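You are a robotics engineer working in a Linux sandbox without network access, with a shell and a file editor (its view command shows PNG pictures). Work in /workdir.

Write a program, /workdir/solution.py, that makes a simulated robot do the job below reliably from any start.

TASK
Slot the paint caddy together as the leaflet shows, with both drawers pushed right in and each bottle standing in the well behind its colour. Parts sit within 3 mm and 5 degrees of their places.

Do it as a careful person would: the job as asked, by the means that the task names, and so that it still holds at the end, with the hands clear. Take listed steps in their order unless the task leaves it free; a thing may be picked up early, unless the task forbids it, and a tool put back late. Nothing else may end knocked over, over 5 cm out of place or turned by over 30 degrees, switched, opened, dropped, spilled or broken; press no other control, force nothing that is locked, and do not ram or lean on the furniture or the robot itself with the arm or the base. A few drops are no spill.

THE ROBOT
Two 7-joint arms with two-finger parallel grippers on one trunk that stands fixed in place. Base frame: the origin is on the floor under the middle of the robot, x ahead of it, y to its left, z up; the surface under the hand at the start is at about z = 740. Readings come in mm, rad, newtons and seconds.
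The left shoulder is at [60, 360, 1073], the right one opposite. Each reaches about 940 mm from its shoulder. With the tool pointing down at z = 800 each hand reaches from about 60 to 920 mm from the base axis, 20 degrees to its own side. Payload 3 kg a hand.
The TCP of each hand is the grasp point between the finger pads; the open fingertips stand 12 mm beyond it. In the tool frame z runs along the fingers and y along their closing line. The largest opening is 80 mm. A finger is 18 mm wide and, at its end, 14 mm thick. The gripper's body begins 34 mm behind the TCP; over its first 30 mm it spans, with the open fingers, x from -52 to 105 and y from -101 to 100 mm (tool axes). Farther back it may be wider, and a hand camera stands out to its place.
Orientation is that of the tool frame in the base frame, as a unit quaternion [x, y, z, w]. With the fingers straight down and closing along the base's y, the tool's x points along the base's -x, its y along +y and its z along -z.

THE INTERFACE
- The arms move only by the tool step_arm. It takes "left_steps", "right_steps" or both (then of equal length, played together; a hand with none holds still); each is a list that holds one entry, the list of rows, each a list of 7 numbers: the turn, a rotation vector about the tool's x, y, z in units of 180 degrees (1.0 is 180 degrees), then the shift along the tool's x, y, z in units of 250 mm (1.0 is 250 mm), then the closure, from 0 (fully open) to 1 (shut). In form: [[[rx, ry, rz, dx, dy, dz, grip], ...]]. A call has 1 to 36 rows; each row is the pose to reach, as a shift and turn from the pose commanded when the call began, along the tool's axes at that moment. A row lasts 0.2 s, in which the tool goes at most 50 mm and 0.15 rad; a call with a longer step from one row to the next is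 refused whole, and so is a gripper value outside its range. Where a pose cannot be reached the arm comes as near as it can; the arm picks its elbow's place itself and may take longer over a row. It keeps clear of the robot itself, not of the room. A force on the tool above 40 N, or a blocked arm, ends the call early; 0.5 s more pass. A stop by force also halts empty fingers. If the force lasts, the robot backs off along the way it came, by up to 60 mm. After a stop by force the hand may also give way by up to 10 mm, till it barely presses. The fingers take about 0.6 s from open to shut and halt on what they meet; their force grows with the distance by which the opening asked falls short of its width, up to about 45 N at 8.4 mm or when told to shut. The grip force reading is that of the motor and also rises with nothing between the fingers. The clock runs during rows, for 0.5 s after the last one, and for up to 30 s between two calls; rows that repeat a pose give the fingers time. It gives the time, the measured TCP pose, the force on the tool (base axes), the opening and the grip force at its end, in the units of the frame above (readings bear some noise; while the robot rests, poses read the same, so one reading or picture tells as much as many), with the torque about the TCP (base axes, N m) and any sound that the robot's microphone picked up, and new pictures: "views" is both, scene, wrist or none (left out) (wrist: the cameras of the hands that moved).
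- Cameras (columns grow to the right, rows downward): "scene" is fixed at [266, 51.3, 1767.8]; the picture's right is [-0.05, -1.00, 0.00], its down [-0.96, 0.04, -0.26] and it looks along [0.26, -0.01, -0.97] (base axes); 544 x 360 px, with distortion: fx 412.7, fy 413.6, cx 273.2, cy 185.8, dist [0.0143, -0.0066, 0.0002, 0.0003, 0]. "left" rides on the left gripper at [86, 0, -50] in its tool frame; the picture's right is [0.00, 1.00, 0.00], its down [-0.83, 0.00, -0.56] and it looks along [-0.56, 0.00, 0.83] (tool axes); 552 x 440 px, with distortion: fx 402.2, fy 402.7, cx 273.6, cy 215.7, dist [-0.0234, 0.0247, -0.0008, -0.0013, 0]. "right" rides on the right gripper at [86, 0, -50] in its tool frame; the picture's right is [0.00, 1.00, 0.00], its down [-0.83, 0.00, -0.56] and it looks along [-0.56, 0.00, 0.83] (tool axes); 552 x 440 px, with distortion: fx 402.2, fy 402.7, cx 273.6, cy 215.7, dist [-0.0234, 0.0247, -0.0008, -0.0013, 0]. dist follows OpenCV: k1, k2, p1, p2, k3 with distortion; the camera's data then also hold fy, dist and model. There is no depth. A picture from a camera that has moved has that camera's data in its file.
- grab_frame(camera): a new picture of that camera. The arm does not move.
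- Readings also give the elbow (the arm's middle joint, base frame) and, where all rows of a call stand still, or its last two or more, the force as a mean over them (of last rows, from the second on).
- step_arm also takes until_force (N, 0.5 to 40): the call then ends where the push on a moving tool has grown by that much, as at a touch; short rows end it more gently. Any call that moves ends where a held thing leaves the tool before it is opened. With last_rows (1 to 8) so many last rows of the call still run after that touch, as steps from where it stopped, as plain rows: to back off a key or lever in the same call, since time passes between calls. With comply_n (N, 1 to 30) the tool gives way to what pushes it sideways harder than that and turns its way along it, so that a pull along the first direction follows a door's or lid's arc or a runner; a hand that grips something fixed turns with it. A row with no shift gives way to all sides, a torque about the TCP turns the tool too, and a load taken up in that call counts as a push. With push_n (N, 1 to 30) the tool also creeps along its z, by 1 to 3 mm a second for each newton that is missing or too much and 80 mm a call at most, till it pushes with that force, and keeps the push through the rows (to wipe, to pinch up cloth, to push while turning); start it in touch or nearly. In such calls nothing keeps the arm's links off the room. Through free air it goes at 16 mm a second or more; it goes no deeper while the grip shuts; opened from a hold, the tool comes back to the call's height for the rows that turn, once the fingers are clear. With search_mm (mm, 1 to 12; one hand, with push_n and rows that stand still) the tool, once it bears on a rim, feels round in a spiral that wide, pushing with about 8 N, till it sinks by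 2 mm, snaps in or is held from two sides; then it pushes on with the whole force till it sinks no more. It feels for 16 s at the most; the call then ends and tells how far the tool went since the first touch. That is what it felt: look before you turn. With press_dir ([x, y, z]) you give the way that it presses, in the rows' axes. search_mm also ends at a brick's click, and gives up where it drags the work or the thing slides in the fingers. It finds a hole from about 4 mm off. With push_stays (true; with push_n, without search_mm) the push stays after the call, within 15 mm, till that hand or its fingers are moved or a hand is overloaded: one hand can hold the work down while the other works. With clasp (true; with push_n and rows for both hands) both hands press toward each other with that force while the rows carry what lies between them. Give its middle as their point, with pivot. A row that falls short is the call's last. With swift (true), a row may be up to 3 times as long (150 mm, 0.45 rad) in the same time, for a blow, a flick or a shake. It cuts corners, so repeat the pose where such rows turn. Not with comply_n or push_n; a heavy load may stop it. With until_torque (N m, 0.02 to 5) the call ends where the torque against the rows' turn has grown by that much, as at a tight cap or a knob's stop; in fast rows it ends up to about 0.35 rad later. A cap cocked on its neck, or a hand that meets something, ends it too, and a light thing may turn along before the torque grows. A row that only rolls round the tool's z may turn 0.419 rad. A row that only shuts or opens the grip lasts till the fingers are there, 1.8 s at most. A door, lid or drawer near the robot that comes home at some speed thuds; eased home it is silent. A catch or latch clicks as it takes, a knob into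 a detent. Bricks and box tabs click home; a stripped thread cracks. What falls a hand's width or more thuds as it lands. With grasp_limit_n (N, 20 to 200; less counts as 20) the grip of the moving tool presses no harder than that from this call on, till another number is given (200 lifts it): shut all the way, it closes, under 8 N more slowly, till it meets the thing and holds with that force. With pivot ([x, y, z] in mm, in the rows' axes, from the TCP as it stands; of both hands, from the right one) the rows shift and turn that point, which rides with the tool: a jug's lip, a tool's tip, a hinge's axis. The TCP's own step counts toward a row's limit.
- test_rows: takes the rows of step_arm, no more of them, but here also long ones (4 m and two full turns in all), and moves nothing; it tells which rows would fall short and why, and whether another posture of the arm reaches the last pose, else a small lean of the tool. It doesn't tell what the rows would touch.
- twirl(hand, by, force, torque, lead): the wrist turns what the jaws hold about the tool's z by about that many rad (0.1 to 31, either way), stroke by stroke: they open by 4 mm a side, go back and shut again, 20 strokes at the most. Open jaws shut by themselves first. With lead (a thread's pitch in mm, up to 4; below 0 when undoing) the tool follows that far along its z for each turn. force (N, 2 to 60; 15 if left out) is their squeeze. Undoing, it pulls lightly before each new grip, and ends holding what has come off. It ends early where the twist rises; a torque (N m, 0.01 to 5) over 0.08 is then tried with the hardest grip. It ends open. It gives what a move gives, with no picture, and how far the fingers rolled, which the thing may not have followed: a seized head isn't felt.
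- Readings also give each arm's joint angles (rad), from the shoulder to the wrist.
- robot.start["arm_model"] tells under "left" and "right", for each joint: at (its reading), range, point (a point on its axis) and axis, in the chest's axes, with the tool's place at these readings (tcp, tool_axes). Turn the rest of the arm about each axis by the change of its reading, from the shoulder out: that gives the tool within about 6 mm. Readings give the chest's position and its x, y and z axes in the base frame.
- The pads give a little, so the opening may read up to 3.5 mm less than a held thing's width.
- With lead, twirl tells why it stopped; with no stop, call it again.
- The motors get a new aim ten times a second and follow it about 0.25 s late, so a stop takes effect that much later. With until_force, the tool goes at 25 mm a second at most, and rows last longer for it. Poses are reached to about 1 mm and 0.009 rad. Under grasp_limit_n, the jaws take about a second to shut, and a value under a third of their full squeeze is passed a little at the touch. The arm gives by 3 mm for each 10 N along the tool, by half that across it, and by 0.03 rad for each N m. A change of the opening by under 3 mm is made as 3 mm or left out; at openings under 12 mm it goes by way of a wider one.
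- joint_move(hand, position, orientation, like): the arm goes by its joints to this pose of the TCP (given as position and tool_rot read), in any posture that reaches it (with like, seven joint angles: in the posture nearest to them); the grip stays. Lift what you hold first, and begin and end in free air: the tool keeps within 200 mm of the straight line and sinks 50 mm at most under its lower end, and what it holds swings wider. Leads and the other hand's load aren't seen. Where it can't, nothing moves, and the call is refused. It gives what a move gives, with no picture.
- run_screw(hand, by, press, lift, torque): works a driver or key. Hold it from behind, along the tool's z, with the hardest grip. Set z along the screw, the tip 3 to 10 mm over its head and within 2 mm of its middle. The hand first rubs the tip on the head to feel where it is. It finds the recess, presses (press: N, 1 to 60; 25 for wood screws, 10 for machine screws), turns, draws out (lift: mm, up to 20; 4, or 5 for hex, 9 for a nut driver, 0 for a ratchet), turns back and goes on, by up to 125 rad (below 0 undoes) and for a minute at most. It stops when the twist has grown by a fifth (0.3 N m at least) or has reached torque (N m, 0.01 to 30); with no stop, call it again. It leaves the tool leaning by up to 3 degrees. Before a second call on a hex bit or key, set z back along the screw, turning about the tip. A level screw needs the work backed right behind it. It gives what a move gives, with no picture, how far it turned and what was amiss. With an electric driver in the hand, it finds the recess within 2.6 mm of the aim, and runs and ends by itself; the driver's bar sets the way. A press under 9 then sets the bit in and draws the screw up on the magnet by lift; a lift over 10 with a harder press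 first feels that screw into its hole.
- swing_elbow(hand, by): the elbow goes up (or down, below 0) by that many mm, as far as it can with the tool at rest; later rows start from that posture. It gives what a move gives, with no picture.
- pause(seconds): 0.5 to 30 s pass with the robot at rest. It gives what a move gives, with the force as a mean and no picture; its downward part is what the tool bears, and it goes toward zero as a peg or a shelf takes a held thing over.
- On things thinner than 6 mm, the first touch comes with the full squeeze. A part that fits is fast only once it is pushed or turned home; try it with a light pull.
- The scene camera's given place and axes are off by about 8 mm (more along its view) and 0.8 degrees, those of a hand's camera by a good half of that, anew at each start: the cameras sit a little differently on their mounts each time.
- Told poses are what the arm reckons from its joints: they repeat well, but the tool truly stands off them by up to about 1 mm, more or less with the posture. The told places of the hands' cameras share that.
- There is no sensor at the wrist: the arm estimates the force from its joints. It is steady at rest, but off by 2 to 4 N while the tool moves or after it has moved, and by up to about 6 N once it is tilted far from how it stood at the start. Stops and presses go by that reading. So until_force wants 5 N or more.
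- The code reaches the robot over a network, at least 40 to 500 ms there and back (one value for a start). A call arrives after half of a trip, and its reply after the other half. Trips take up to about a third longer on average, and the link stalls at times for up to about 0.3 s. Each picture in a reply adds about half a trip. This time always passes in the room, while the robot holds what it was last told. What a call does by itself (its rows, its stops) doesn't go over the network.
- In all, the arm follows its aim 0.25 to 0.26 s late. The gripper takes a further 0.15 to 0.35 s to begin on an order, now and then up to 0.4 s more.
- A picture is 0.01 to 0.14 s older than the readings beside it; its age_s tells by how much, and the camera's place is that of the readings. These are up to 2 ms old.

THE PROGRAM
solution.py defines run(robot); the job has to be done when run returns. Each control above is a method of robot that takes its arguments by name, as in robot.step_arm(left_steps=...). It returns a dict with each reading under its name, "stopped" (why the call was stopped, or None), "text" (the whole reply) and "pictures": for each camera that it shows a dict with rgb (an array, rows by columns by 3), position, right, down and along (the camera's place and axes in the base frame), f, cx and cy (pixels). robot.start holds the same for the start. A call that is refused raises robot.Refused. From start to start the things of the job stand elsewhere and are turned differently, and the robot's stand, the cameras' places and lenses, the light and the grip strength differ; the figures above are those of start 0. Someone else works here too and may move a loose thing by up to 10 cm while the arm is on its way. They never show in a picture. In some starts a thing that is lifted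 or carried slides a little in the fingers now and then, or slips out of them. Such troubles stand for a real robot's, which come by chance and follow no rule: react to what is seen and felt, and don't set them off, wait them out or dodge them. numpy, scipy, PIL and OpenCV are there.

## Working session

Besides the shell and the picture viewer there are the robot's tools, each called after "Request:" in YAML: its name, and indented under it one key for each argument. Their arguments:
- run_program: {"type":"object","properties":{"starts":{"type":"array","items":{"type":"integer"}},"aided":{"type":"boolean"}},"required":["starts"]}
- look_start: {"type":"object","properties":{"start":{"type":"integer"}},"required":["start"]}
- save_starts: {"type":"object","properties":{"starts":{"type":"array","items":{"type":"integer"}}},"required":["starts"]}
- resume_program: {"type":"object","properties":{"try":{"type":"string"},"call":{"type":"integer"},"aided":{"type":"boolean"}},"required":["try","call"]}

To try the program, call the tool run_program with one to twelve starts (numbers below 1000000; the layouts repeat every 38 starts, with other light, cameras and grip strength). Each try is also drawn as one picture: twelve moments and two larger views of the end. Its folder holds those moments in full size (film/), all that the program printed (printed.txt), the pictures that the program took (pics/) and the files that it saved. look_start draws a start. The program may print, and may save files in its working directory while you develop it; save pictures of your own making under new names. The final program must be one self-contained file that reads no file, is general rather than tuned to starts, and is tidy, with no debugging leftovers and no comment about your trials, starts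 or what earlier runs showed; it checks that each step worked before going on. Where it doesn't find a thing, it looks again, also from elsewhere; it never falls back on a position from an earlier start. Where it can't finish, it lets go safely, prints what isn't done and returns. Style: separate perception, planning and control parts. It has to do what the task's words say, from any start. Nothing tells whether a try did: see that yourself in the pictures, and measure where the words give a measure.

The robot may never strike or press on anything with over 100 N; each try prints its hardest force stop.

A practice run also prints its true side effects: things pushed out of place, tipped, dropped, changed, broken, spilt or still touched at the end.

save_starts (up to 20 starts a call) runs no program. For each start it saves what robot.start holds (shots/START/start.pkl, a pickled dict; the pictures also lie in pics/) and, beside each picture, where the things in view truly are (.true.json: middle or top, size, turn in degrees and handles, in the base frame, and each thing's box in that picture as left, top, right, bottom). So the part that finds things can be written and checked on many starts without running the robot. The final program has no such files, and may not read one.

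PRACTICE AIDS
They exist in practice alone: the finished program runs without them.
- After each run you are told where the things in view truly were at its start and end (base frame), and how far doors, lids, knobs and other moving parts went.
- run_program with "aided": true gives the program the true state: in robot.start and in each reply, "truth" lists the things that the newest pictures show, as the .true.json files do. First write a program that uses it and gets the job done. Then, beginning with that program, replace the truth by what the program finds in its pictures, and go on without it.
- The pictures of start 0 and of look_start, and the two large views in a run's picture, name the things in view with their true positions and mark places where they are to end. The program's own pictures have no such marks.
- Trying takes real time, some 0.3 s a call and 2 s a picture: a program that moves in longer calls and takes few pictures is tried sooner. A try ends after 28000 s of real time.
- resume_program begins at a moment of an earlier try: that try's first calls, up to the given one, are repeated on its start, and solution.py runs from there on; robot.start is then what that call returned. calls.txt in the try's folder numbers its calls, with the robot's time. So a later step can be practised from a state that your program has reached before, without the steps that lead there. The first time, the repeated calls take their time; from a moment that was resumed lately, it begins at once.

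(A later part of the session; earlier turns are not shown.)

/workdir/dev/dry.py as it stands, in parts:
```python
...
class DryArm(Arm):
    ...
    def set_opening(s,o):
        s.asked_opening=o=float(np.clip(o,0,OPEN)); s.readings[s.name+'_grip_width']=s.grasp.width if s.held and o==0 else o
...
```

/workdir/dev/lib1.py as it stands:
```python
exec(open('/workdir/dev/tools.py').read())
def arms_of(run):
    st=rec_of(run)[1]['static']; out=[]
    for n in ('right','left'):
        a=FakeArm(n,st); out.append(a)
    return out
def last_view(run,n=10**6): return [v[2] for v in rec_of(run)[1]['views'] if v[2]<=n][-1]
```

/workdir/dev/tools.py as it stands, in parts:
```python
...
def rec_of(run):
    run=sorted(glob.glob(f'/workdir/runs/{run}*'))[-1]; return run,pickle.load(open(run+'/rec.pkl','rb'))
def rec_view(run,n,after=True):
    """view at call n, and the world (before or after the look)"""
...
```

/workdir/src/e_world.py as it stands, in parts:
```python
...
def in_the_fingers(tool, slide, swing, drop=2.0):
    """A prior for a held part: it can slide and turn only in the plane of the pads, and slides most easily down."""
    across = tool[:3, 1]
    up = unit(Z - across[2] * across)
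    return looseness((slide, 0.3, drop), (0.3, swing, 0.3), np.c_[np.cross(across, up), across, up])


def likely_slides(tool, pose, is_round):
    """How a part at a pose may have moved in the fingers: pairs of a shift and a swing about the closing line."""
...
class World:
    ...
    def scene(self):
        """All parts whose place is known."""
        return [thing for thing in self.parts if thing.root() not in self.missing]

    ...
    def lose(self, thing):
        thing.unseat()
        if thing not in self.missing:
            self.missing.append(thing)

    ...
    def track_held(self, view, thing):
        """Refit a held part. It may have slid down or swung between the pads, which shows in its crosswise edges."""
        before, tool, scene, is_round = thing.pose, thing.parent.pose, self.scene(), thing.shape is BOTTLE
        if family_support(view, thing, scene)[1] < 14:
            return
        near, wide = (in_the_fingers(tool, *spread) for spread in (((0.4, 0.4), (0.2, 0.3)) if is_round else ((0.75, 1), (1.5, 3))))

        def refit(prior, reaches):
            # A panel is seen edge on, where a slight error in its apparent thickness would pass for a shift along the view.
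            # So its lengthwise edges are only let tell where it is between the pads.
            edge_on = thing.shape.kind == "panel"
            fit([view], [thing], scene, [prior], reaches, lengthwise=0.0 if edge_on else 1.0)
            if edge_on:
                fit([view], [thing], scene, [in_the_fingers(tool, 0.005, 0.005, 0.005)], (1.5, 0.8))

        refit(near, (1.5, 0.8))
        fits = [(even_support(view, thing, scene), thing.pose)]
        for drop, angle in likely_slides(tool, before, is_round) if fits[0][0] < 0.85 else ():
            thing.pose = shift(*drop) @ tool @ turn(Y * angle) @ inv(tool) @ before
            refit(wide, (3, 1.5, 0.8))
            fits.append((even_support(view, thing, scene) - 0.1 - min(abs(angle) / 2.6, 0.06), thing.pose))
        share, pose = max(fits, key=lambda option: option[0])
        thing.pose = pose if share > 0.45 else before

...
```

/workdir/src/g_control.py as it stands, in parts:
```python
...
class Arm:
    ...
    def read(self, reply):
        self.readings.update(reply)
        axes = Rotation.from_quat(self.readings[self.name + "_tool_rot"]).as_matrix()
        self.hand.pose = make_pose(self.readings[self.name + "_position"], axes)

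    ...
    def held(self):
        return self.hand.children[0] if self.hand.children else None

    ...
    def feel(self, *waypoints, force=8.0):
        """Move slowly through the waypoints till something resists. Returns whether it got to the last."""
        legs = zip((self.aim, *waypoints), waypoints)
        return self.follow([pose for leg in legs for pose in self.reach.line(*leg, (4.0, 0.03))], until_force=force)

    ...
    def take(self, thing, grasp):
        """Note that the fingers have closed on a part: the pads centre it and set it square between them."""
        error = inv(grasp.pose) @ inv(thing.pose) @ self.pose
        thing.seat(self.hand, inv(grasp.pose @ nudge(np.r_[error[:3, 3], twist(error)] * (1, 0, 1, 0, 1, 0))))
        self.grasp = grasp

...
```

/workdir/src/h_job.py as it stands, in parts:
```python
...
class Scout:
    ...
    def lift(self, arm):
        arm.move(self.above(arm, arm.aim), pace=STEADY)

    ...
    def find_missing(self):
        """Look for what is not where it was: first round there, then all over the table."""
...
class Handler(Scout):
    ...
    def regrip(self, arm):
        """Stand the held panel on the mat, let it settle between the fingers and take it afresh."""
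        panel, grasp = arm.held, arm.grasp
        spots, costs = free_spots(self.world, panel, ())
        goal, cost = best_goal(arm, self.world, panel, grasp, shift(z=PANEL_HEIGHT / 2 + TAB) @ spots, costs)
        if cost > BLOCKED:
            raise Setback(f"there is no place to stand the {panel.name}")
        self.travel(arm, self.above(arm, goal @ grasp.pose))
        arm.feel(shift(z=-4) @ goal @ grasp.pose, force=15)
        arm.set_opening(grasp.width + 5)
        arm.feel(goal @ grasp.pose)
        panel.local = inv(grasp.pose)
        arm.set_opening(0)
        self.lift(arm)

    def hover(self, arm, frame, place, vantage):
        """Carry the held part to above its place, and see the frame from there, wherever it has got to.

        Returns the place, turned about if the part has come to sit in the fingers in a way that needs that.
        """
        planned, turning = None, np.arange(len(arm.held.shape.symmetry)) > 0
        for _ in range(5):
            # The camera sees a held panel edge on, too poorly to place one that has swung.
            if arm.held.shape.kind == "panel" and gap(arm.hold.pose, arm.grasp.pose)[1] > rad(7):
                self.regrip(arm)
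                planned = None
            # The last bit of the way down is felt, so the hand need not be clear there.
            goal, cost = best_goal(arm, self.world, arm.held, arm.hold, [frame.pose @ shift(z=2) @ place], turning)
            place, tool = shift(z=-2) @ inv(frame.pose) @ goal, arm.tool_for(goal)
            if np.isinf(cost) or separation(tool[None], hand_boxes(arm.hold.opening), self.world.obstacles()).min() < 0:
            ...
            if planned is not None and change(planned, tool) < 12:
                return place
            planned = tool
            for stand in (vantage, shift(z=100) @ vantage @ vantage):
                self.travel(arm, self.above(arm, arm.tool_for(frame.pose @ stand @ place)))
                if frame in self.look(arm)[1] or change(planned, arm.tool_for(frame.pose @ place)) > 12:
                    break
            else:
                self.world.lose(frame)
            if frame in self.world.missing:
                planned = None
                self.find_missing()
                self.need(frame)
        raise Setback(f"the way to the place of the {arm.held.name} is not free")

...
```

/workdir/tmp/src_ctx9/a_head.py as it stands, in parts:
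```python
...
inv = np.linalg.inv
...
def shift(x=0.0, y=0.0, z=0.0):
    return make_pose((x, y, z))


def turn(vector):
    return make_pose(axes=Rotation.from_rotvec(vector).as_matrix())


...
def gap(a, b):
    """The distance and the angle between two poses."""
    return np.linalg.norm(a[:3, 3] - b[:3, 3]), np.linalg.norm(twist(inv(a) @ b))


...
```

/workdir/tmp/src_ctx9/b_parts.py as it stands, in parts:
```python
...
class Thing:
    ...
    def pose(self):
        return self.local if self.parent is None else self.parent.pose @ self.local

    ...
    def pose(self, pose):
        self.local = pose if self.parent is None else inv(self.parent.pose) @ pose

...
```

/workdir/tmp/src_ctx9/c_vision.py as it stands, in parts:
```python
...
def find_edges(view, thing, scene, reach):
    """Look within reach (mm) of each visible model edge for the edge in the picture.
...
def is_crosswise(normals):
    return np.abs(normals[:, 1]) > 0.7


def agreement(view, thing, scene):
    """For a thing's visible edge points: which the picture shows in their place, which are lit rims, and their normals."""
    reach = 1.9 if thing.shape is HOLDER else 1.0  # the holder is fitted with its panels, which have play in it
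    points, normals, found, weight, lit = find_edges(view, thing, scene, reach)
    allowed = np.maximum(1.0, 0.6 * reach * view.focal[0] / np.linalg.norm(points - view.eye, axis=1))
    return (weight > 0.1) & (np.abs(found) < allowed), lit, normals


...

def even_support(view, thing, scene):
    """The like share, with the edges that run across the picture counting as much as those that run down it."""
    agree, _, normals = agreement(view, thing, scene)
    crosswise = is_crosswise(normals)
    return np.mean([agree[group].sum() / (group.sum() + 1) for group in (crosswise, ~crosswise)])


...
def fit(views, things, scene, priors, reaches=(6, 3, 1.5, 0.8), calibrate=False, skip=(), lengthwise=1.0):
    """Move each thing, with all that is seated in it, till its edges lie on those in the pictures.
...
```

```bash
cd /workdir && cat > dev/e51.py <<'EOF'
# fit all hypotheses for the first look of each panel hold; cache them
exec(open('/workdir/dev/lib1.py').read())
part=int(sys.argv[1]); out=[]
for ip,path in enumerate(sorted(glob.glob('/workdir/runs/0*'))):
    run=os.path.basename(path)
    if ip%2!=part or not os.path.exists(path+'/rec.pkl') or run<'022': continue
    rec=rec_of(run)[1]; truth=dict(rec['truth']); last=None; n=0
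    for r in rec['views']:
        st=r[13]; held=[k for k,(p,_,_) in enumerate(st['parts'][:12]) if p is not None and p>=12]
        if not held or held[0]<8 or r[2] not in truth: n=0; continue
        n+=1
        special=(run,r[2]) in (('022_start22',131),('022_start22',136),('028_start29',108),('041_start96',153),('041_start96',165),('041_start96',175),('041_start96',184),('041_start96',291),('041_start96',300))
        if not special and (n>(2 if held[0]==11 else 1) or (held[0]<11 and (ip//2+held[0])%3)): continue
        try: v,w=rec_view(run,r[2],after=False)
        except Exception: continue
        t=w.parts[held[0]]; t.parent.pose=v.tool; scene=w.scene()
        T=[x for x in truth[r[2]] if t.name.split()[0] in x['name']]
        if not T: continue
        c=t.pose[:3,3]; T=min(T,key=lambda x:np.linalg.norm(np.array(x['centre'])-c))
        before,tool=t.pose,v.tool; near,wide=in_the_fingers(tool,.75,1),in_the_fingers(tool,1.5,3)
        def refit(prior,reaches):
            fit([v],[t],scene,[prior],reaches,lengthwise=0.0); fit([v],[t],scene,[in_the_fingers(tool,.005,.005,.005)],(1.5,.8))
        refit(near,(1.5,.8)); H=[(None,0,t.pose)]
        for drop,angle in likely_slides(tool,before,False):
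            t.pose=shift(*drop)@tool@turn(Y*angle)@inv(tool)@before; refit(wide,(3,1.5,.8)); H.append((drop,angle,t.pose))
        out.append((run,r[2],held[0],T,before,H))
    rec_of.cache_clear()
pickle.dump(out,open(f'/workdir/tmp/hyp{part}.pkl','wb')); print(len(out))
EOF
export OMP_NUM_THREADS=1 OPENBLAS_NUM_THREADS=1; time (python dev/e51.py 0 & python dev/e51.py 1; wait); sed -n 1,140p src/b_parts.py
```

```text
144
151
# ======================================================================================
# Part models
# ======================================================================================

def rectangle(width, depth, x=0.0, y=0.0):
    return np.array([(-1, -1), (1, -1), (1, 1), (-1, 1)]) * (width / 2, depth / 2) + (x, y)


def circle(radius, x=0.0, y=0.0, sides=24):
    angles = np.arange(sides) * 2 * np.pi / sides
    return radius / np.cos(np.pi / sides) * np.c_[np.cos(angles), np.sin(angles)] + (x, y)


class Shape:
    """A rigid part: boxes that fill it, and sample points along its square edges.

    Each sample has the normals and widths of its two faces, and a sign: 1 on a ridge, -1 in a fold.
    """

    def __init__(self, kind, boxes):
        self.kind = kind
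        self.boxes = self.hiding = np.array(boxes)
        self.corners = self.landmarks = corners(self.boxes)
        self.symmetry = spins(1)
        self.samples = np.zeros((0, 12))

    def mismatch(self, a, b):
        """How far the part at one pose stands out from the part at another."""
        return np.linalg.norm(carry(a, self.landmarks)[:, None] - carry(b, self.landmarks), axis=2).min(1).max()

    def filling(self):
        """Points spread through the part."""
        return np.array([point for low, high in self.boxes for point in itertools.product(*(
            np.linspace(a + 3, b - 3, int((b - a) / 14) + 2) if b - a > 9 else [(a + b) / 2] for a, b in zip(low, high)))])

    def girdle(self):
        """Points that lie closely round the part, where it is widest."""
        low, high = self.corners.min(0), self.corners.max(0)
        ring = np.array([(a, b) for a, b in itertools.product(np.linspace(-1, 1, 7), repeat=2) if max(abs(a), abs(b)) == 1])
        return np.insert(ring, (high - low).argmin(), 0, axis=1) * ((high - low) / 2 + 6) + (low + high) / 2

    def add_edge(self, start, end, normals, widths, sign=1):
        length = np.linalg.norm(end - start)
        count = max(1, round(length / (3 if length > 10 else 1.5)))
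        for share in (np.arange(count) + 0.75) / (count + 0.5):
            row = np.r_[start + share * (end - start), normals[0], normals[1], widths, sign]
            self.samples = np.vstack([self.samples, row])

    def add_rim(self, outline, level, wall, facing=1, sign=1, axes=np.eye(3)):
        """Edges round a flat face; the outline runs anticlockwise round material, clockwise round a hole."""
        points = np.c_[outline, np.full(len(outline), level)] @ axes
        for start, end in zip(points, np.roll(points, -1, 0)):
            outward = unit(np.cross(end - start, np.cross(axes[0], axes[1])))
            self.add_edge(start, end, (facing * axes[2], outward), (20, wall), sign)

    def add_prism(self, outline, low, high, on_face=False, axes=np.eye(3)):
        """Edges of an extruded outline, which may stand on another face of the part."""
        self.add_rim(outline, high, high - low, axes=axes)
        self.add_rim(outline, low, high - low, *((1, -1) if on_face else (-1, 1)), axes=axes)
        points = np.c_[outline, np.zeros(len(outline))] @ axes
        normal = np.cross(axes[0], axes[1])
        for before, point, after in zip(np.roll(points, 1, 0), points, np.roll(points, -1, 0)):
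            sides = np.array([point - before, after - point])
            self.add_edge(point + low * axes[2], point + high * axes[2], unit(np.cross(sides, normal)),
                          np.linalg.norm(sides, axis=1), np.sign(np.cross(*sides) @ normal))

    def edges(self, eye, up):
        """The edges that face the eye: points, tangents, and for the rim of a lit face the way into it."""
        points, normals = self.samples[:, :3], self.samples[:, 3:9].reshape(-1, 2, 3)
        widths, ridge = self.samples[:, 9:11], self.samples[:, 11] > 0
        distance = np.linalg.norm(eye - points, axis=1, keepdims=True)
        facing = np.einsum("nkj,nj->nk", normals, (eye - points) / distance)
        tangents = np.cross(normals[:, 0], normals[:, 1])
        lit = (normals @ up > 0.7) & (facing > 0.1)
        inward = -self.samples[:, 11:] * (lit[:, :, None] * normals[:, ::-1]).sum(1)
        broad = (facing * widths / distance).max(1) > 0.016
        outline = ridge & ((facing > 0).sum(1) == 1) & (broad | (np.abs(tangents @ up) > 0.5))
        crease = ridge & (facing > 0.2).all(1)
        keep = lit.any(1) & (ridge | (facing > 0.1).all(1)) | outline | crease
        return points[keep], tangents[keep], inward[keep]


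class Bottle(Shape):
    """A turned part, whose edges depend on where it is seen from."""

    PROFILE = np.array([(12, 3), (12, 46), (8, 54), (8.8, 54), (8.8, 64), (5, 67), (3.5, 78)], float)

    def __init__(self):
        super().__init__("bottle", [box(24, 24, (0, 50)), box(18, 18, (50, 65)), box(9, 9, (65, 78))])
        self.hiding = self.boxes * (0.7, 0.7, 1)
        self.landmarks = np.outer((0, 78), Z)
        self.symmetry = spins(24)

    def edges(self, eye, up):
        toward = unit([eye[0], eye[1], 0])
        across = np.cross(Z, toward)
        away = np.hypot(eye[0], eye[1])
        points, tangents = [], []
        for k in (0, 3, 5):
            (r0, z0), (r1, z1) = self.PROFILE[k:k + 2]
            slope = (r1 - r0) / (z1 - z0)
            cosine = (r0 + slope * (eye[2] - z0)) / max(away, 1e-3)
            if abs(cosine) < 0.8:
                for side, z in itertools.product((-1, 1), np.arange(z0 + 1.5, z1 - 1, 2.0)):
                    spoke = cosine * toward + side * np.sqrt(1 - cosine ** 2) * across
                    points.append((r0 + slope * (z - z0)) * spoke + z * Z)
                    tangents.append(unit(slope * spoke + Z))
        if away > 36:
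            arcs = ((3.5, 78, -1), (9, 64, -1), (9, 54, 1), (12.3, 35, 1), (12.3, 16.8, 1), (12, 2, 1))
            rims = [(radius, z, side * np.cos(angle) * toward + np.sin(angle) * across)
                    for radius, z, side in arcs for angle in np.linspace(-1, 1, 4 + int(radius / 2))]
        else:  # seen along its axis, only the outlines of its body and its cap show
            rims = [(radius, low if spoke @ eye > radius else high, spoke)
                    for radius, low, high in ((12, 2, 46), (8.8, 54, 64)) for spoke in self.symmetry[:, :3, 0]]
        points += [radius * spoke + z * Z for radius, z, spoke in rims]
        tangents += [np.cross(Z, spoke) for _, _, spoke in rims]
        return np.array(points), np.array(tangents), np.zeros((len(points), 3))


BASE_HEIGHT, PANEL_HEIGHT, PLATE, BLOCK, TAB = 16.0, 44.0, 8.0, 22.0, 8.0
PANEL_LEVEL, TOP_LEVEL = BASE_HEIGHT + PANEL_HEIGHT / 2, BASE_HEIGHT + PANEL_HEIGHT
SLOT_X, SLOT_Y, BACK_SLOT_Y = (-66.0, 0.0, 66.0), -4.0, 33.0
WELL_X, WELL_Y, DOT_Y = (-38.0, 0.0, 38.0), -4.0, -32.5
DRAWER_X, DRAWER_Y = (-33.0, 33.0), -3.0
HOLDER_Y = (-63.0, -21.0, 21.0, 63.0)


def slotted_board(kind, boxes, height, slots):
    shape = Shape(kind, boxes)
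    shape.add_prism(rectangle(150, 86), 0, height)
    for x in slots:
        shape.add_rim(rectangle(6.5, 30.5, x, SLOT_Y)[::-1], height, 8)
    shape.add_rim(rectangle(80.5, 6.5, 0, BACK_SLOT_Y)[::-1], height, 8)
    return shape


def top_shape():
    block = box(114, (WELL_Y - 18, WELL_Y + 18), (PLATE, BLOCK))
    shape = slotted_board("top", [box(150, 86, (0, PLATE)), block], PLATE, SLOT_X[::2])
    shape.add_prism(rectangle(114, 36, 0, WELL_Y), PLATE, BLOCK, on_face=True)
real	2m3.969s
user	3m57.550s
sys	0m0.347s
```

```bash
cd /workdir && cat > dev/e52.py <<'EOF'
exec(open('/workdir/dev/lib1.py').read())
part=int(sys.argv[1]); out=[]
for run,call,k,T,before,H in pickle.load(open(f'/workdir/tmp/hyp{part}.pkl','rb')):
    v,w=rec_view(run,call,after=False); t=w.parts[k]; t.parent.pose=v.tool; scene=w.scene(); hs=[]
    for drop,angle,pose in H:
        t.pose=pose
        P,N,f,wt,lit=find_edges(v,t,scene,1.0); d=np.linalg.norm(P-v.eye,axis=1)
        e=(pose[:3,3]-T['centre'])@v.tool[:3,:3]; tilt=np.degrees(np.arccos(abs(pose[2,2]))); tt=min(T['tilt'],180-T['tilt'])
        hs.append(dict(angle=angle,first=drop is None,e=e,dt=tilt-tt,d=d,f=f,wt=wt,cross=is_crosswise(N) if len(N) else np.zeros(0,bool),swing=gap(pose,before)[1]))
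    out.append((run,call,k,v.focal[0],hs)); 
    if len(out)%10==0: rec_of.cache_clear()
pickle.dump(out,open(f'/workdir/tmp/hypd{part}.pkl','wb'))
EOF
export OMP_NUM_THREADS=1 OPENBLAS_NUM_THREADS=1; time (python dev/e52.py 0 & python dev/e52.py 1; wait)
cat > dev/e53.py <<'EOF'
import pickle,numpy as np,itertools
np.set_printoptions(precision=1,suppress=True)
D=sum((pickle.load(open(f'/workdir/tmp/hypd{p}.pkl','rb')) for p in (0,1)),[])
def mk(power,soft,plus,split=True,tol=.6):
    def sc(h,foc):
        if not len(h['d']): return 0
        ok=np.abs(h['f'])<np.maximum(1,tol*foc/h['d']); a=ok*(np.clip(h['wt']/soft,0,1) if soft else h['wt']>.1); w=(100/h['d'])**power
        if not split: return (a*w).sum()/(w.sum()+plus)
        return np.mean([(a*w)[g].sum()/(w[g].sum()+plus) for g in (h['cross'],~h['cross'])])
    return sc
good=lambda h:np.abs(h['e']).max()<2.6 and abs(h['dt'])<4
def ev(sc,verbose=False,pen=.1,gate=.85,floor=.45):
    bad=0; marg=[]; nog=0
    for run,call,k,foc,hs in D:
        S=np.array([sc(h,foc) for h in hs]); S2=S-np.array([0 if h['first'] else pen+min(abs(h['angle'])/2.6,.06) for h in hs])
        G=np.array([good(h) for h in hs]); far=np.array([np.abs(h['e']).max()>4.5 or abs(h['dt'])>7 for h in hs])
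        i=0 if S[0]>=gate or S2.max()<floor else S2.argmax()
        if not G.any(): nog+=1; continue
        marg.append(S[G].max()-S[far].max())
        if far[i]:
            bad+=1
            if verbose: print(run,call,k,'chosen',hs[i]['e'],'%.1f'%hs[i]['dt'],'S %.2f'%S[i],'nominal %.2f'%S[0],G[0],'best good %.2f'%S[G].max())
    marg=np.array(marg); return bad,nog,(marg<0).sum(),(marg<.1).sum(),round(np.median(marg),2)
if __name__=='__main__':
    print(len(D)); print(ev(mk(0,0,1),True))
    for power,soft,plus,split in itertools.product((0,1,2),(0,.3,.6),(1,4),(True,False)): print(power,soft,plus,split,ev(mk(power,soft,plus,split)))
EOF
python dev/e53.py
```

```text
295
022_start20 152 11 chosen [-1.8 -0.1 -9.2] 0.0 S 0.83 nominal 0.83 False best good 0.92
022_start20 161 11 chosen [ -4.2  -2.  -11.3] -1.6 S 0.83 nominal 0.83 False best good 0.87
022_start22 131 11 chosen [5.3 0.  2.5] -7.1 S 0.90 nominal 0.47 False best good 0.85
022_start22 136 11 chosen [ 6.1 -0.4  5.8] -11.2 S 0.75 nominal 0.37 False best good 0.64
041_start96 153 11 chosen [ 3.7 -0.   3.9] 11.7 S 0.78 nominal 0.51 True best good 0.54
041_start96 246 11 chosen [ 4.3 -0.   5.8] 11.4 S 0.78 nominal 0.61 True best good 0.61
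041_start96 291 11 chosen [19.2 -0.4  9.6] 42.3 S 0.79 nominal 0.62 True best good 0.63
041_start96 300 11 chosen [14.1 -0.9 14.4] 27.9 S 0.75 nominal 0.34 True best good 0.61
(8, 4, np.int64(42), np.int64(144), np.float64(0.1))
0 0 1 True (8, 4, np.int64(42), np.int64(144), np.float64(0.1))
0 0 1 False (9, 4, np.int64(26), np.int64(225), np.float64(0.07))
0 0 4 True (5, 4, np.int64(16), np.int64(120), np.float64(0.11))
0 0 4 False (7, 4, np.int64(22), np.int64(227), np.float64(0.07))
0 0.3 1 True (8, 4, np.int64(33), np.int64(150), np.float64(0.09))
0 0.3 1 False (9, 4, np.int64(29), np.int64(234), np.float64(0.07))
0 0.3 4 True (4, 4, np.int64(15), np.int64(127), np.float64(0.11))
0 0.3 4 False (7, 4, np.int64(25), np.int64(242), np.float64(0.07))
0 0.6 1 True (8, 4, np.int64(39), np.int64(159), np.float64(0.08))
0 0.6 1 False (9, 4, np.int64(35), np.int64(250), np.float64(0.06))
0 0.6 4 True (5, 4, np.int64(20), np.int64(153), np.float64(0.1))
0 0.6 4 False (8, 4, np.int64(28), np.int64(254), np.float64(0.06))
1 0 1 True (10, 4, np.int64(45), np.int64(155), np.float64(0.09))
1 0 1 False (8, 4, np.int64(36), np.int64(246), np.float64(0.06))
1 0 4 True (8, 4, np.int64(26), np.int64(145), np.float64(0.1))
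1 0 4 False (7, 4, np.int64(33), np.int64(256), np.float64(0.06))
1 0.3 1 True (10, 4, np.int64(36), np.int64(160), np.float64(0.08))
1 0.3 1 False (8, 4, np.int64(34), np.int64(259), np.float64(0.06))
1 0.3 4 True (8, 4, np.int64(21), np.int64(149), np.float64(0.1))
1 0.3 4 False (6, 4, np.int64(31), np.int64(262), np.float64(0.06))
1 0.6 1 True (10, 4, np.int64(45), np.int64(179), np.float64(0.07))
1 0.6 1 False (8, 4, np.int64(43), np.int64(269), np.float64(0.05))
1 0.6 4 True (8, 4, np.int64(26), np.int64(180), np.float64(0.08))
1 0.6 4 False (5, 4, np.int64(37), np.int64(270), np.float64(0.05))
2 0 1 True (11, 4, np.int64(53), np.int64(175), np.float64(0.07))
2 0 1 False (9, 4, np.int64(43), np.int64(267), np.float64(0.04))
2 0 4 True (8, 4, np.int64(32), np.int64(170), np.float64(0.09))
2 0 4 False (9, 4, np.int64(44), np.int64(272), np.float64(0.04))
2 0.3 1 True (10, 4, np.int64(46), np.int64(186), np.float64(0.07))
2 0.3 1 False (10, 4, np.int64(50), np.int64(270), np.float64(0.04))
2 0.3 4 True (8, 4, np.int64(30), np.int64(181), np.float64(0.08))
2 0.3 4 False (7, 4, np.int64(50), np.int64(275), np.float64(0.04))
2 0.6 1 True (10, 4, np.int64(58), np.int64(205), np.float64(0.06))
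2 0.6 1 False (7, 4, np.int64(47), np.int64(279), np.float64(0.04))
2 0.6 4 True (8, 4, np.int64(36), np.int64(202), np.float64(0.07))
2 0.6 4 False (4, 4, np.int64(49), np.int64(281), np.float64(0.04))
real	0m22.561s
user	0m42.454s
sys	0m0.260s
```

```bash
cd /workdir && cat > dev/e54.py <<'EOF'
from e53 import *
for plus in (1,3,4,6,9):
  for pen in (.06,.1,.14):
    for gate,floor in ((.85,.45),(.75,.35),(.7,.35)):
        print(plus,pen,gate,floor,ev(mk(0,0,plus),pen=pen,gate=gate,floor=floor)[0],'searched',sum(mk(0,0,plus)(hs[0],foc)<gate for *_,foc,hs in D),end=' | ')
    print()
ev(mk(0,0,4),True,gate=.75,floor=.35)
for run,call,k,foc,hs in D:
    if not good(hs[0]) and any(map(good,hs)):
        sc=mk(0,0,4); print(run,call,k,hs[0]['e'],'%.1f'%hs[0]['dt'],'nom %.2f'%sc(hs[0],foc),'good %.2f'%max(sc(h,foc) for h in hs if good(h)),'any %.2f'%max(sc(h,foc) for h in hs))
EOF
cd dev && python e54.py
```

```text
1 0.06 0.85 0.45 10 searched 176 | 1 0.06 0.75 0.35 10 searched 67 | 1 0.06 0.7 0.35 10 searched 43 | 
1 0.1 0.85 0.45 8 searched 176 | 1 0.1 0.75 0.35 9 searched 67 | 1 0.1 0.7 0.35 9 searched 43 | 
1 0.14 0.85 0.45 6 searched 176 | 1 0.14 0.75 0.35 7 searched 67 | 1 0.14 0.7 0.35 7 searched 43 | 
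3 0.06 0.85 0.45 7 searched 246 | 3 0.06 0.75 0.35 7 searched 163 | 3 0.06 0.7 0.35 7 searched 78 | 
3 0.1 0.85 0.45 6 searched 246 | 3 0.1 0.75 0.35 6 searched 163 | 3 0.1 0.7 0.35 6 searched 78 | 
3 0.14 0.85 0.45 4 searched 246 | 3 0.14 0.75 0.35 5 searched 163 | 3 0.14 0.7 0.35 5 searched 78 | 
4 0.06 0.85 0.45 7 searched 295 | 4 0.06 0.75 0.35 7 searched 186 | 4 0.06 0.7 0.35 7 searched 104 | 
4 0.1 0.85 0.45 5 searched 295 | 4 0.1 0.75 0.35 6 searched 186 | 4 0.1 0.7 0.35 6 searched 104 | 
4 0.14 0.85 0.45 4 searched 295 | 4 0.14 0.75 0.35 5 searched 186 | 4 0.14 0.7 0.35 5 searched 104 | 
6 0.06 0.85 0.45 4 searched 295 | 6 0.06 0.75 0.35 6 searched 237 | 6 0.06 0.7 0.35 6 searched 185 | 
6 0.1 0.85 0.45 4 searched 295 | 6 0.1 0.75 0.35 5 searched 237 | 6 0.1 0.7 0.35 5 searched 185 | 
6 0.14 0.85 0.45 5 searched 295 | 6 0.14 0.75 0.35 4 searched 237 | 6 0.14 0.7 0.35 4 searched 185 | 
9 0.06 0.85 0.45 5 searched 295 | 9 0.06 0.75 0.35 5 searched 295 | 9 0.06 0.7 0.35 5 searched 257 | 
9 0.1 0.85 0.45 5 searched 295 | 9 0.1 0.75 0.35 4 searched 295 | 9 0.1 0.7 0.35 4 searched 257 | 
9 0.14 0.85 0.45 6 searched 295 | 9 0.14 0.75 0.35 5 searched 295 | 9 0.14 0.7 0.35 5 searched 257 | 
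022_start20 152 11 chosen [-1.8 -0.1 -9.2] 0.0 S 0.70 nominal 0.70 False best good 0.76
022_start20 161 11 chosen [ -4.2  -2.  -11.3] -1.6 S 0.70 nominal 0.70 False best good 0.72
022_start22 131 11 chosen [5.3 0.  2.5] -7.1 S 0.79 nominal 0.42 False best good 0.74
022_start22 136 11 chosen [ 6.1 -0.4  5.8] -11.2 S 0.66 nominal 0.36 False best good 0.56
041_start96 153 11 chosen [17.  -0.5  6.9] 40.8 S 0.62 nominal 0.46 True best good 0.48
041_start96 300 11 chosen [16.2 -1.   7.5] 37.2 S 0.59 nominal 0.30 True best good 0.51
022_start20 152 11 [-1.8 -0.1 -9.2] 0.0 nom 0.70 good 0.76 any 0.76
022_start20 161 11 [ -4.2  -2.  -11.3] -1.6 nom 0.70 good 0.72 any 0.76
022_start22 131 11 [ 2.9 -0.2  7.5] -18.7 nom 0.42 good 0.74 any 0.79
022_start22 136 11 [ 3.4 -0.6  5.3] -11.7 nom 0.36 good 0.56 any 0.67
027_start26 126 11 [ 0.1 -0.3 -8.5] -0.6 nom 0.42 good 0.69 any 0.69
027_start26 129 11 [ 0.3 -0.2 -9.2] 0.4 nom 0.42 good 0.72 any 0.72
028_start28 46 8 [ -0.6   1.1 -11.1] -0.6 nom 0.37 good 0.84 any 0.84
035_start20 51 8 [-0.5  0.3 -7.3] -0.7 nom 0.52 good 0.79 any 0.79
041_start96 49 8 [-1.1  0.3 -8. ] -0.8 nom 0.51 good 0.75 any 0.75
041_start96 162 11 [-3.1  0.3  4. ] 0.8 nom 0.33 good 0.43 any 0.45
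026_start22 129 11 [ 0.9  0.2 -2.7] -0.6 nom 0.70 good 0.70 any 0.70
027_start25 107 11 [ 0.9  0.3 -9.1] 0.5 nom 0.46 good 0.84 any 0.84
027_start25 109 11 [ 0.2  0.5 -8.8] 0.4 nom 0.31 good 0.82 any 0.82
027_start27 108 11 [-1.   0.2 -8.3] 0.2 nom 0.44 good 0.67 any 0.67
027_start27 110 11 [-0.9  0.2 -7.9] 0.3 nom 0.43 good 0.83 any 0.83
028_start29 47 8 [ 0.9  0.4 -8.5] 0.4 nom 0.51 good 0.77 any 0.77
028_start29 108 11 [ -8.    0.4 -10.3] -23.8 nom 0.37 good 0.69 any 0.69
037_start31 51 8 [ -1.2  -0.2 -20.8] -0.0 nom 0.31 good 0.83 any 0.83
```

```bash
cd /workdir && rm -rf tmp/src_ctx10 && cp -r src tmp/src_ctx10 && python - <<'EOF'
import re
def sub(f,a,b):
    s=open(f).read(); assert s.count(a)==1,(f,a,s.count(a)); open(f,'w').write(s.replace(a,b))
sub('src/c_vision.py','''def even_support(view, thing, scene):
    """The like share, with the edges that run across the picture counting as much as those that run down it."""
    agree, _, normals = agreement(view, thing, scene)
    crosswise = is_crosswise(normals)
    return np.mean([agree[group].sum() / (group.sum() + 1) for group in (crosswise, ~crosswise)])
''','''def even_support(view, thing, scene, doubt):
    """The like share, with the edges that run across the picture counting as much as those that run down it.

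    Doubt is a number of points that count against it, so that a few edges which fit by chance do not weigh much.
    """
    agree, _, normals = agreement(view, thing, scene)
    crosswise = is_crosswise(normals)
    return np.mean([agree[group].sum() / (group.sum() + doubt) for group in (crosswise, ~crosswise)])
''')
sub('src/e_world.py','''        near, wide = (in_the_fingers(tool, *spread) for spread in (((0.4, 0.4), (0.2, 0.3)) if is_round else ((0.75, 1), (1.5, 3))))

        def refit(prior, reaches):
            # A panel is seen edge on, where a slight error in its apparent thickness would pass for a shift along the view.
            # So its lengthwise edges are only let tell where it is between the pads.
            edge_on = thing.shape.kind == "panel"
            fit([view], [thing], scene, [prior], reaches, lengthwise=0.0 if edge_on else 1.0)
            if edge_on:
                fit([view], [thing], scene, [in_the_fingers(tool, 0.005, 0.005, 0.005)], (1.5, 0.8))

        refit(near, (1.5, 0.8))
        fits = [(even_support(view, thing, scene), thing.pose)]
        for drop, angle in likely_slides(tool, before, is_round) if fits[0][0] < 0.85 else ():
            thing.pose = shift(*drop) @ tool @ turn(Y * angle) @ inv(tool) @ before
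            refit(wide, (3, 1.5, 0.8))
            fits.append((even_support(view, thing, scene) - 0.1 - min(abs(angle) / 2.6, 0.06), thing.pose))
''','''        near, wide = ((0.4, 0.4), (0.2, 0.3)) if is_round else ((0.75, 1), (1.5, 3))
        edge_on = thing.shape.kind == "panel"
        doubt, good_enough, lead = (4, 0.75, 0.14) if edge_on else (1, 0.85, 0.1)

        def refit(spread, reaches):
            # Seen edge on, a slight error in a panel's apparent thickness would pass for a shift along the view.
            # So its lengthwise edges are only let tell where it is between the pads.
            fit([view], [thing], scene, [in_the_fingers(tool, *spread)], reaches, lengthwise=0.0 if edge_on else 1.0)
            if edge_on:
                fit([view], [thing], scene, [in_the_fingers(tool, 0.005, 0.005, 0.005)], (1.5, 0.8))
            return even_support(view, thing, scene, doubt)

        fits = [(refit(near, (1.5, 0.8)), thing.pose)]
        for drop, angle in likely_slides(tool, before, is_round) if fits[0][0] < good_enough else ():
            thing.pose = shift(*drop) @ tool @ turn(Y * angle) @ inv(tool) @ before
            fits.append((refit(wide, (3, 1.5, 0.8)) - lead - min(abs(angle) / 2.6, 0.06), thing.pose))
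''')
sub('src/h_job.py','''        arm.feel(shift(z=-4) @ goal @ grasp.pose, force=15)
        arm.set_opening(grasp.width + 5)
        arm.feel(goal @ grasp.pose)
        panel.local = inv(grasp.pose)
        arm.set_opening(0)
        self.lift(arm)
''','''        arm.feel(shift(z=-4) @ goal @ grasp.pose, force=15)
        goal = shift(*(arm.pose - goal @ grasp.pose)[:2, 3]) @ goal
        arm.set_opening(grasp.width + 5)
        for _ in range(2):  # as the arm springs back, the first move is only a rough one
            arm.feel(goal @ grasp.pose)
        arm.set_opening(0)
        panel.pose = goal
        arm.take(panel, grasp)
        self.lift(arm)
''')
EOF
grep -n "even_support" src/*.py dev/hooks*.py dev/build.py; sed -n 195,240p src/b_parts.py; grep -n "def plan_view" -A32 src/f_plan.py
```

```text
src/c_vision.py:165:def even_support(view, thing, scene, doubt):
src/e_world.py:162:            return even_support(view, thing, scene, doubt)
           TOP: [shift(z=TOP_LEVEL)],
           DRAWER: [shift(x, DRAWER_Y, BASE_HEIGHT) for x in DRAWER_X],
           BOTTLE: [shift(x, WELL_Y, TOP_LEVEL + PLATE) for x in WELL_X]},
    HOLDER: {SHORT_PANEL: [shift(0, y, PANEL_LEVEL) for y in HOLDER_Y[:3]],
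             BACK_PANEL: [shift(0, HOLDER_Y[3], PANEL_LEVEL)]},
}


class Thing:
    """One part in the room. A part that is seated in another one moves with it."""

    def __init__(self, name, shape, pose=np.eye(4), colour=None):
        self.name, self.shape, self.colour = name, shape, colour
        self.parent, self.children = None, []
        self.local, self.fallen = pose, False

    @property
    def pose(self):
        return self.local if self.parent is None else self.parent.pose @ self.local

    @pose.setter
    def pose(self, pose):
        self.local = pose if self.parent is None else inv(self.parent.pose) @ pose

    @property
    def upright(self):
        return self.pose[2, 2] > 0.97

    def seat(self, parent, local):
        self.unseat()
        self.parent, self.local, self.fallen = parent, local, False
        parent.children.append(self)

    def unseat(self):
        if self.parent is not None:
            self.local = self.pose
            self.parent.children.remove(self)
            self.parent = None

    def family(self):
        return [self] + [t for child in self.children for t in child.family()]

    def root(self):
        return self if self.parent is None else self.parent.root()


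147:def plan_view(arm, world, point, distance, yaw, pitch):
148-    """A free, reachable pose that is as like the wanted view of the point as can be, and its cost."""
149-    changes = np.array(list(itertools.product((0, 50, 100, 170), rad(np.arange(-90, 91, 15)), rad((-15, 0, 15)))))
150-    poses = np.array([view_pose(point, distance + d, yaw + y, pitch + p) for d, y, p in changes])
151-    boxes = arm.boxes()
152-    free = (separation(poses, boxes, world.obstacles()).min(1, initial=99) > 25) & (lowest(poses, boxes) > TRAVEL_LEVEL + 10)
153-    costs = np.where(free, np.abs(changes) @ (0.01, 1.5, 2.0) + arm.reach.strain(poses), np.inf)
154-    return poses[costs.argmin()], costs.min()
155-
156-
157-@dataclass(eq=False)
158-class Grasp:
159-    """A way to hold a part: the tool's pose in the part's frame, the width between the pads, and a cost."""
160-    pose: np.ndarray
161-    width: float
162-    opening: float
163-    cost: float = 0.0
164-
165-
166-def leaning_grasps(point, yaw, width, opening, pitches, cost=0.0):
167-    """Grasps that lean about the closing line, with the fingertips no lower than in the upright one."""
168-    grasps = []
169-    for pitch in rad(pitches):
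170-        dip = 10 * abs(np.sin(pitch)) + 12 * (np.cos(pitch) - 1)
171-        grasps.append(Grasp(shift(z=dip) @ tool_pose(point, yaw, pitch), width, opening, cost + abs(pitch) * 2))
172-    return grasps
173-
174-
175-def lying_grasps(point, up, across, width, depths):
176-    """Grasps over a face that is up when the part lies, with the fingertips reaching these depths below it."""
177-    face = make_pose(point, np.c_[np.cross(across, up), across, up])
178-    return [Grasp(face @ g.pose, width, g.opening, g.cost) for depth, yaw in itertools.product(depths, (0, np.pi))
179-            for g in leaning_grasps((0, 0, 12 - depth), yaw, width, min(width + 18, OPEN), LEANS[:5], 4 / depth)]
```

```bash
cd /workdir && python - <<'EOF'
def sub(f,a,b):
    s=open(f).read(); assert s.count(a)==1,(f,a,s.count(a)); open(f,'w').write(s.replace(a,b))
sub('src/h_job.py','''        planned, turning = None, np.arange(len(arm.held.shape.symmetry)) > 0
''','''        planned, sought, turning = None, False, np.arange(len(arm.held.shape.symmetry)) > 0
''')
sub('src/h_job.py','''            else:
                self.world.lose(frame)
            if frame in self.world.missing:
                planned = None
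                self.find_missing()
''','''            else:
                if not sought:  # a leaning hand may look past a frame that is there
                    self.world.lose(frame)
            if frame in self.world.missing:
                planned, sought = None, True
                self.find_missing()
''')
EOF
python dev/build.py && cat dev/dr.sh && time bash dev/dr.sh 0 6 1 2>&1 | tail -12
```

```text
#!/bin/bash
# dr.sh first count nudges
cd /workdir; export OMP_NUM_THREADS=1 OPENBLAS_NUM_THREADS=1; h=$(($2/2))
(timeout 560 python dev/dry.py $1 $(($1+h-1)) $3 > tmp/dry_a.txt 2>&1 &  timeout 560 python dev/dry.py $(($1+h)) $(($1+$2-1)) $3 > tmp/dry_b.txt 2>&1; wait)
cat tmp/dry_?.txt | wc -l; cat tmp/dry_a.txt tmp/dry_b.txt | grep -E "FAIL|SETBACK|unreach|hit|Error" | sed 's/park | /p/; s/push | /q/; s/hs | //; s/ |  |/ |/; s/ | \[0. 0.\]//' | cut -c1-250
6
5 | L5 | ok | p1 | q0 | 3s | nudged base 3 [ 689. -129.] | SETBACK back panel the way to the place of the back panel is not free
real	0m7.800s
user	0m14.642s
sys	0m0.259s
```

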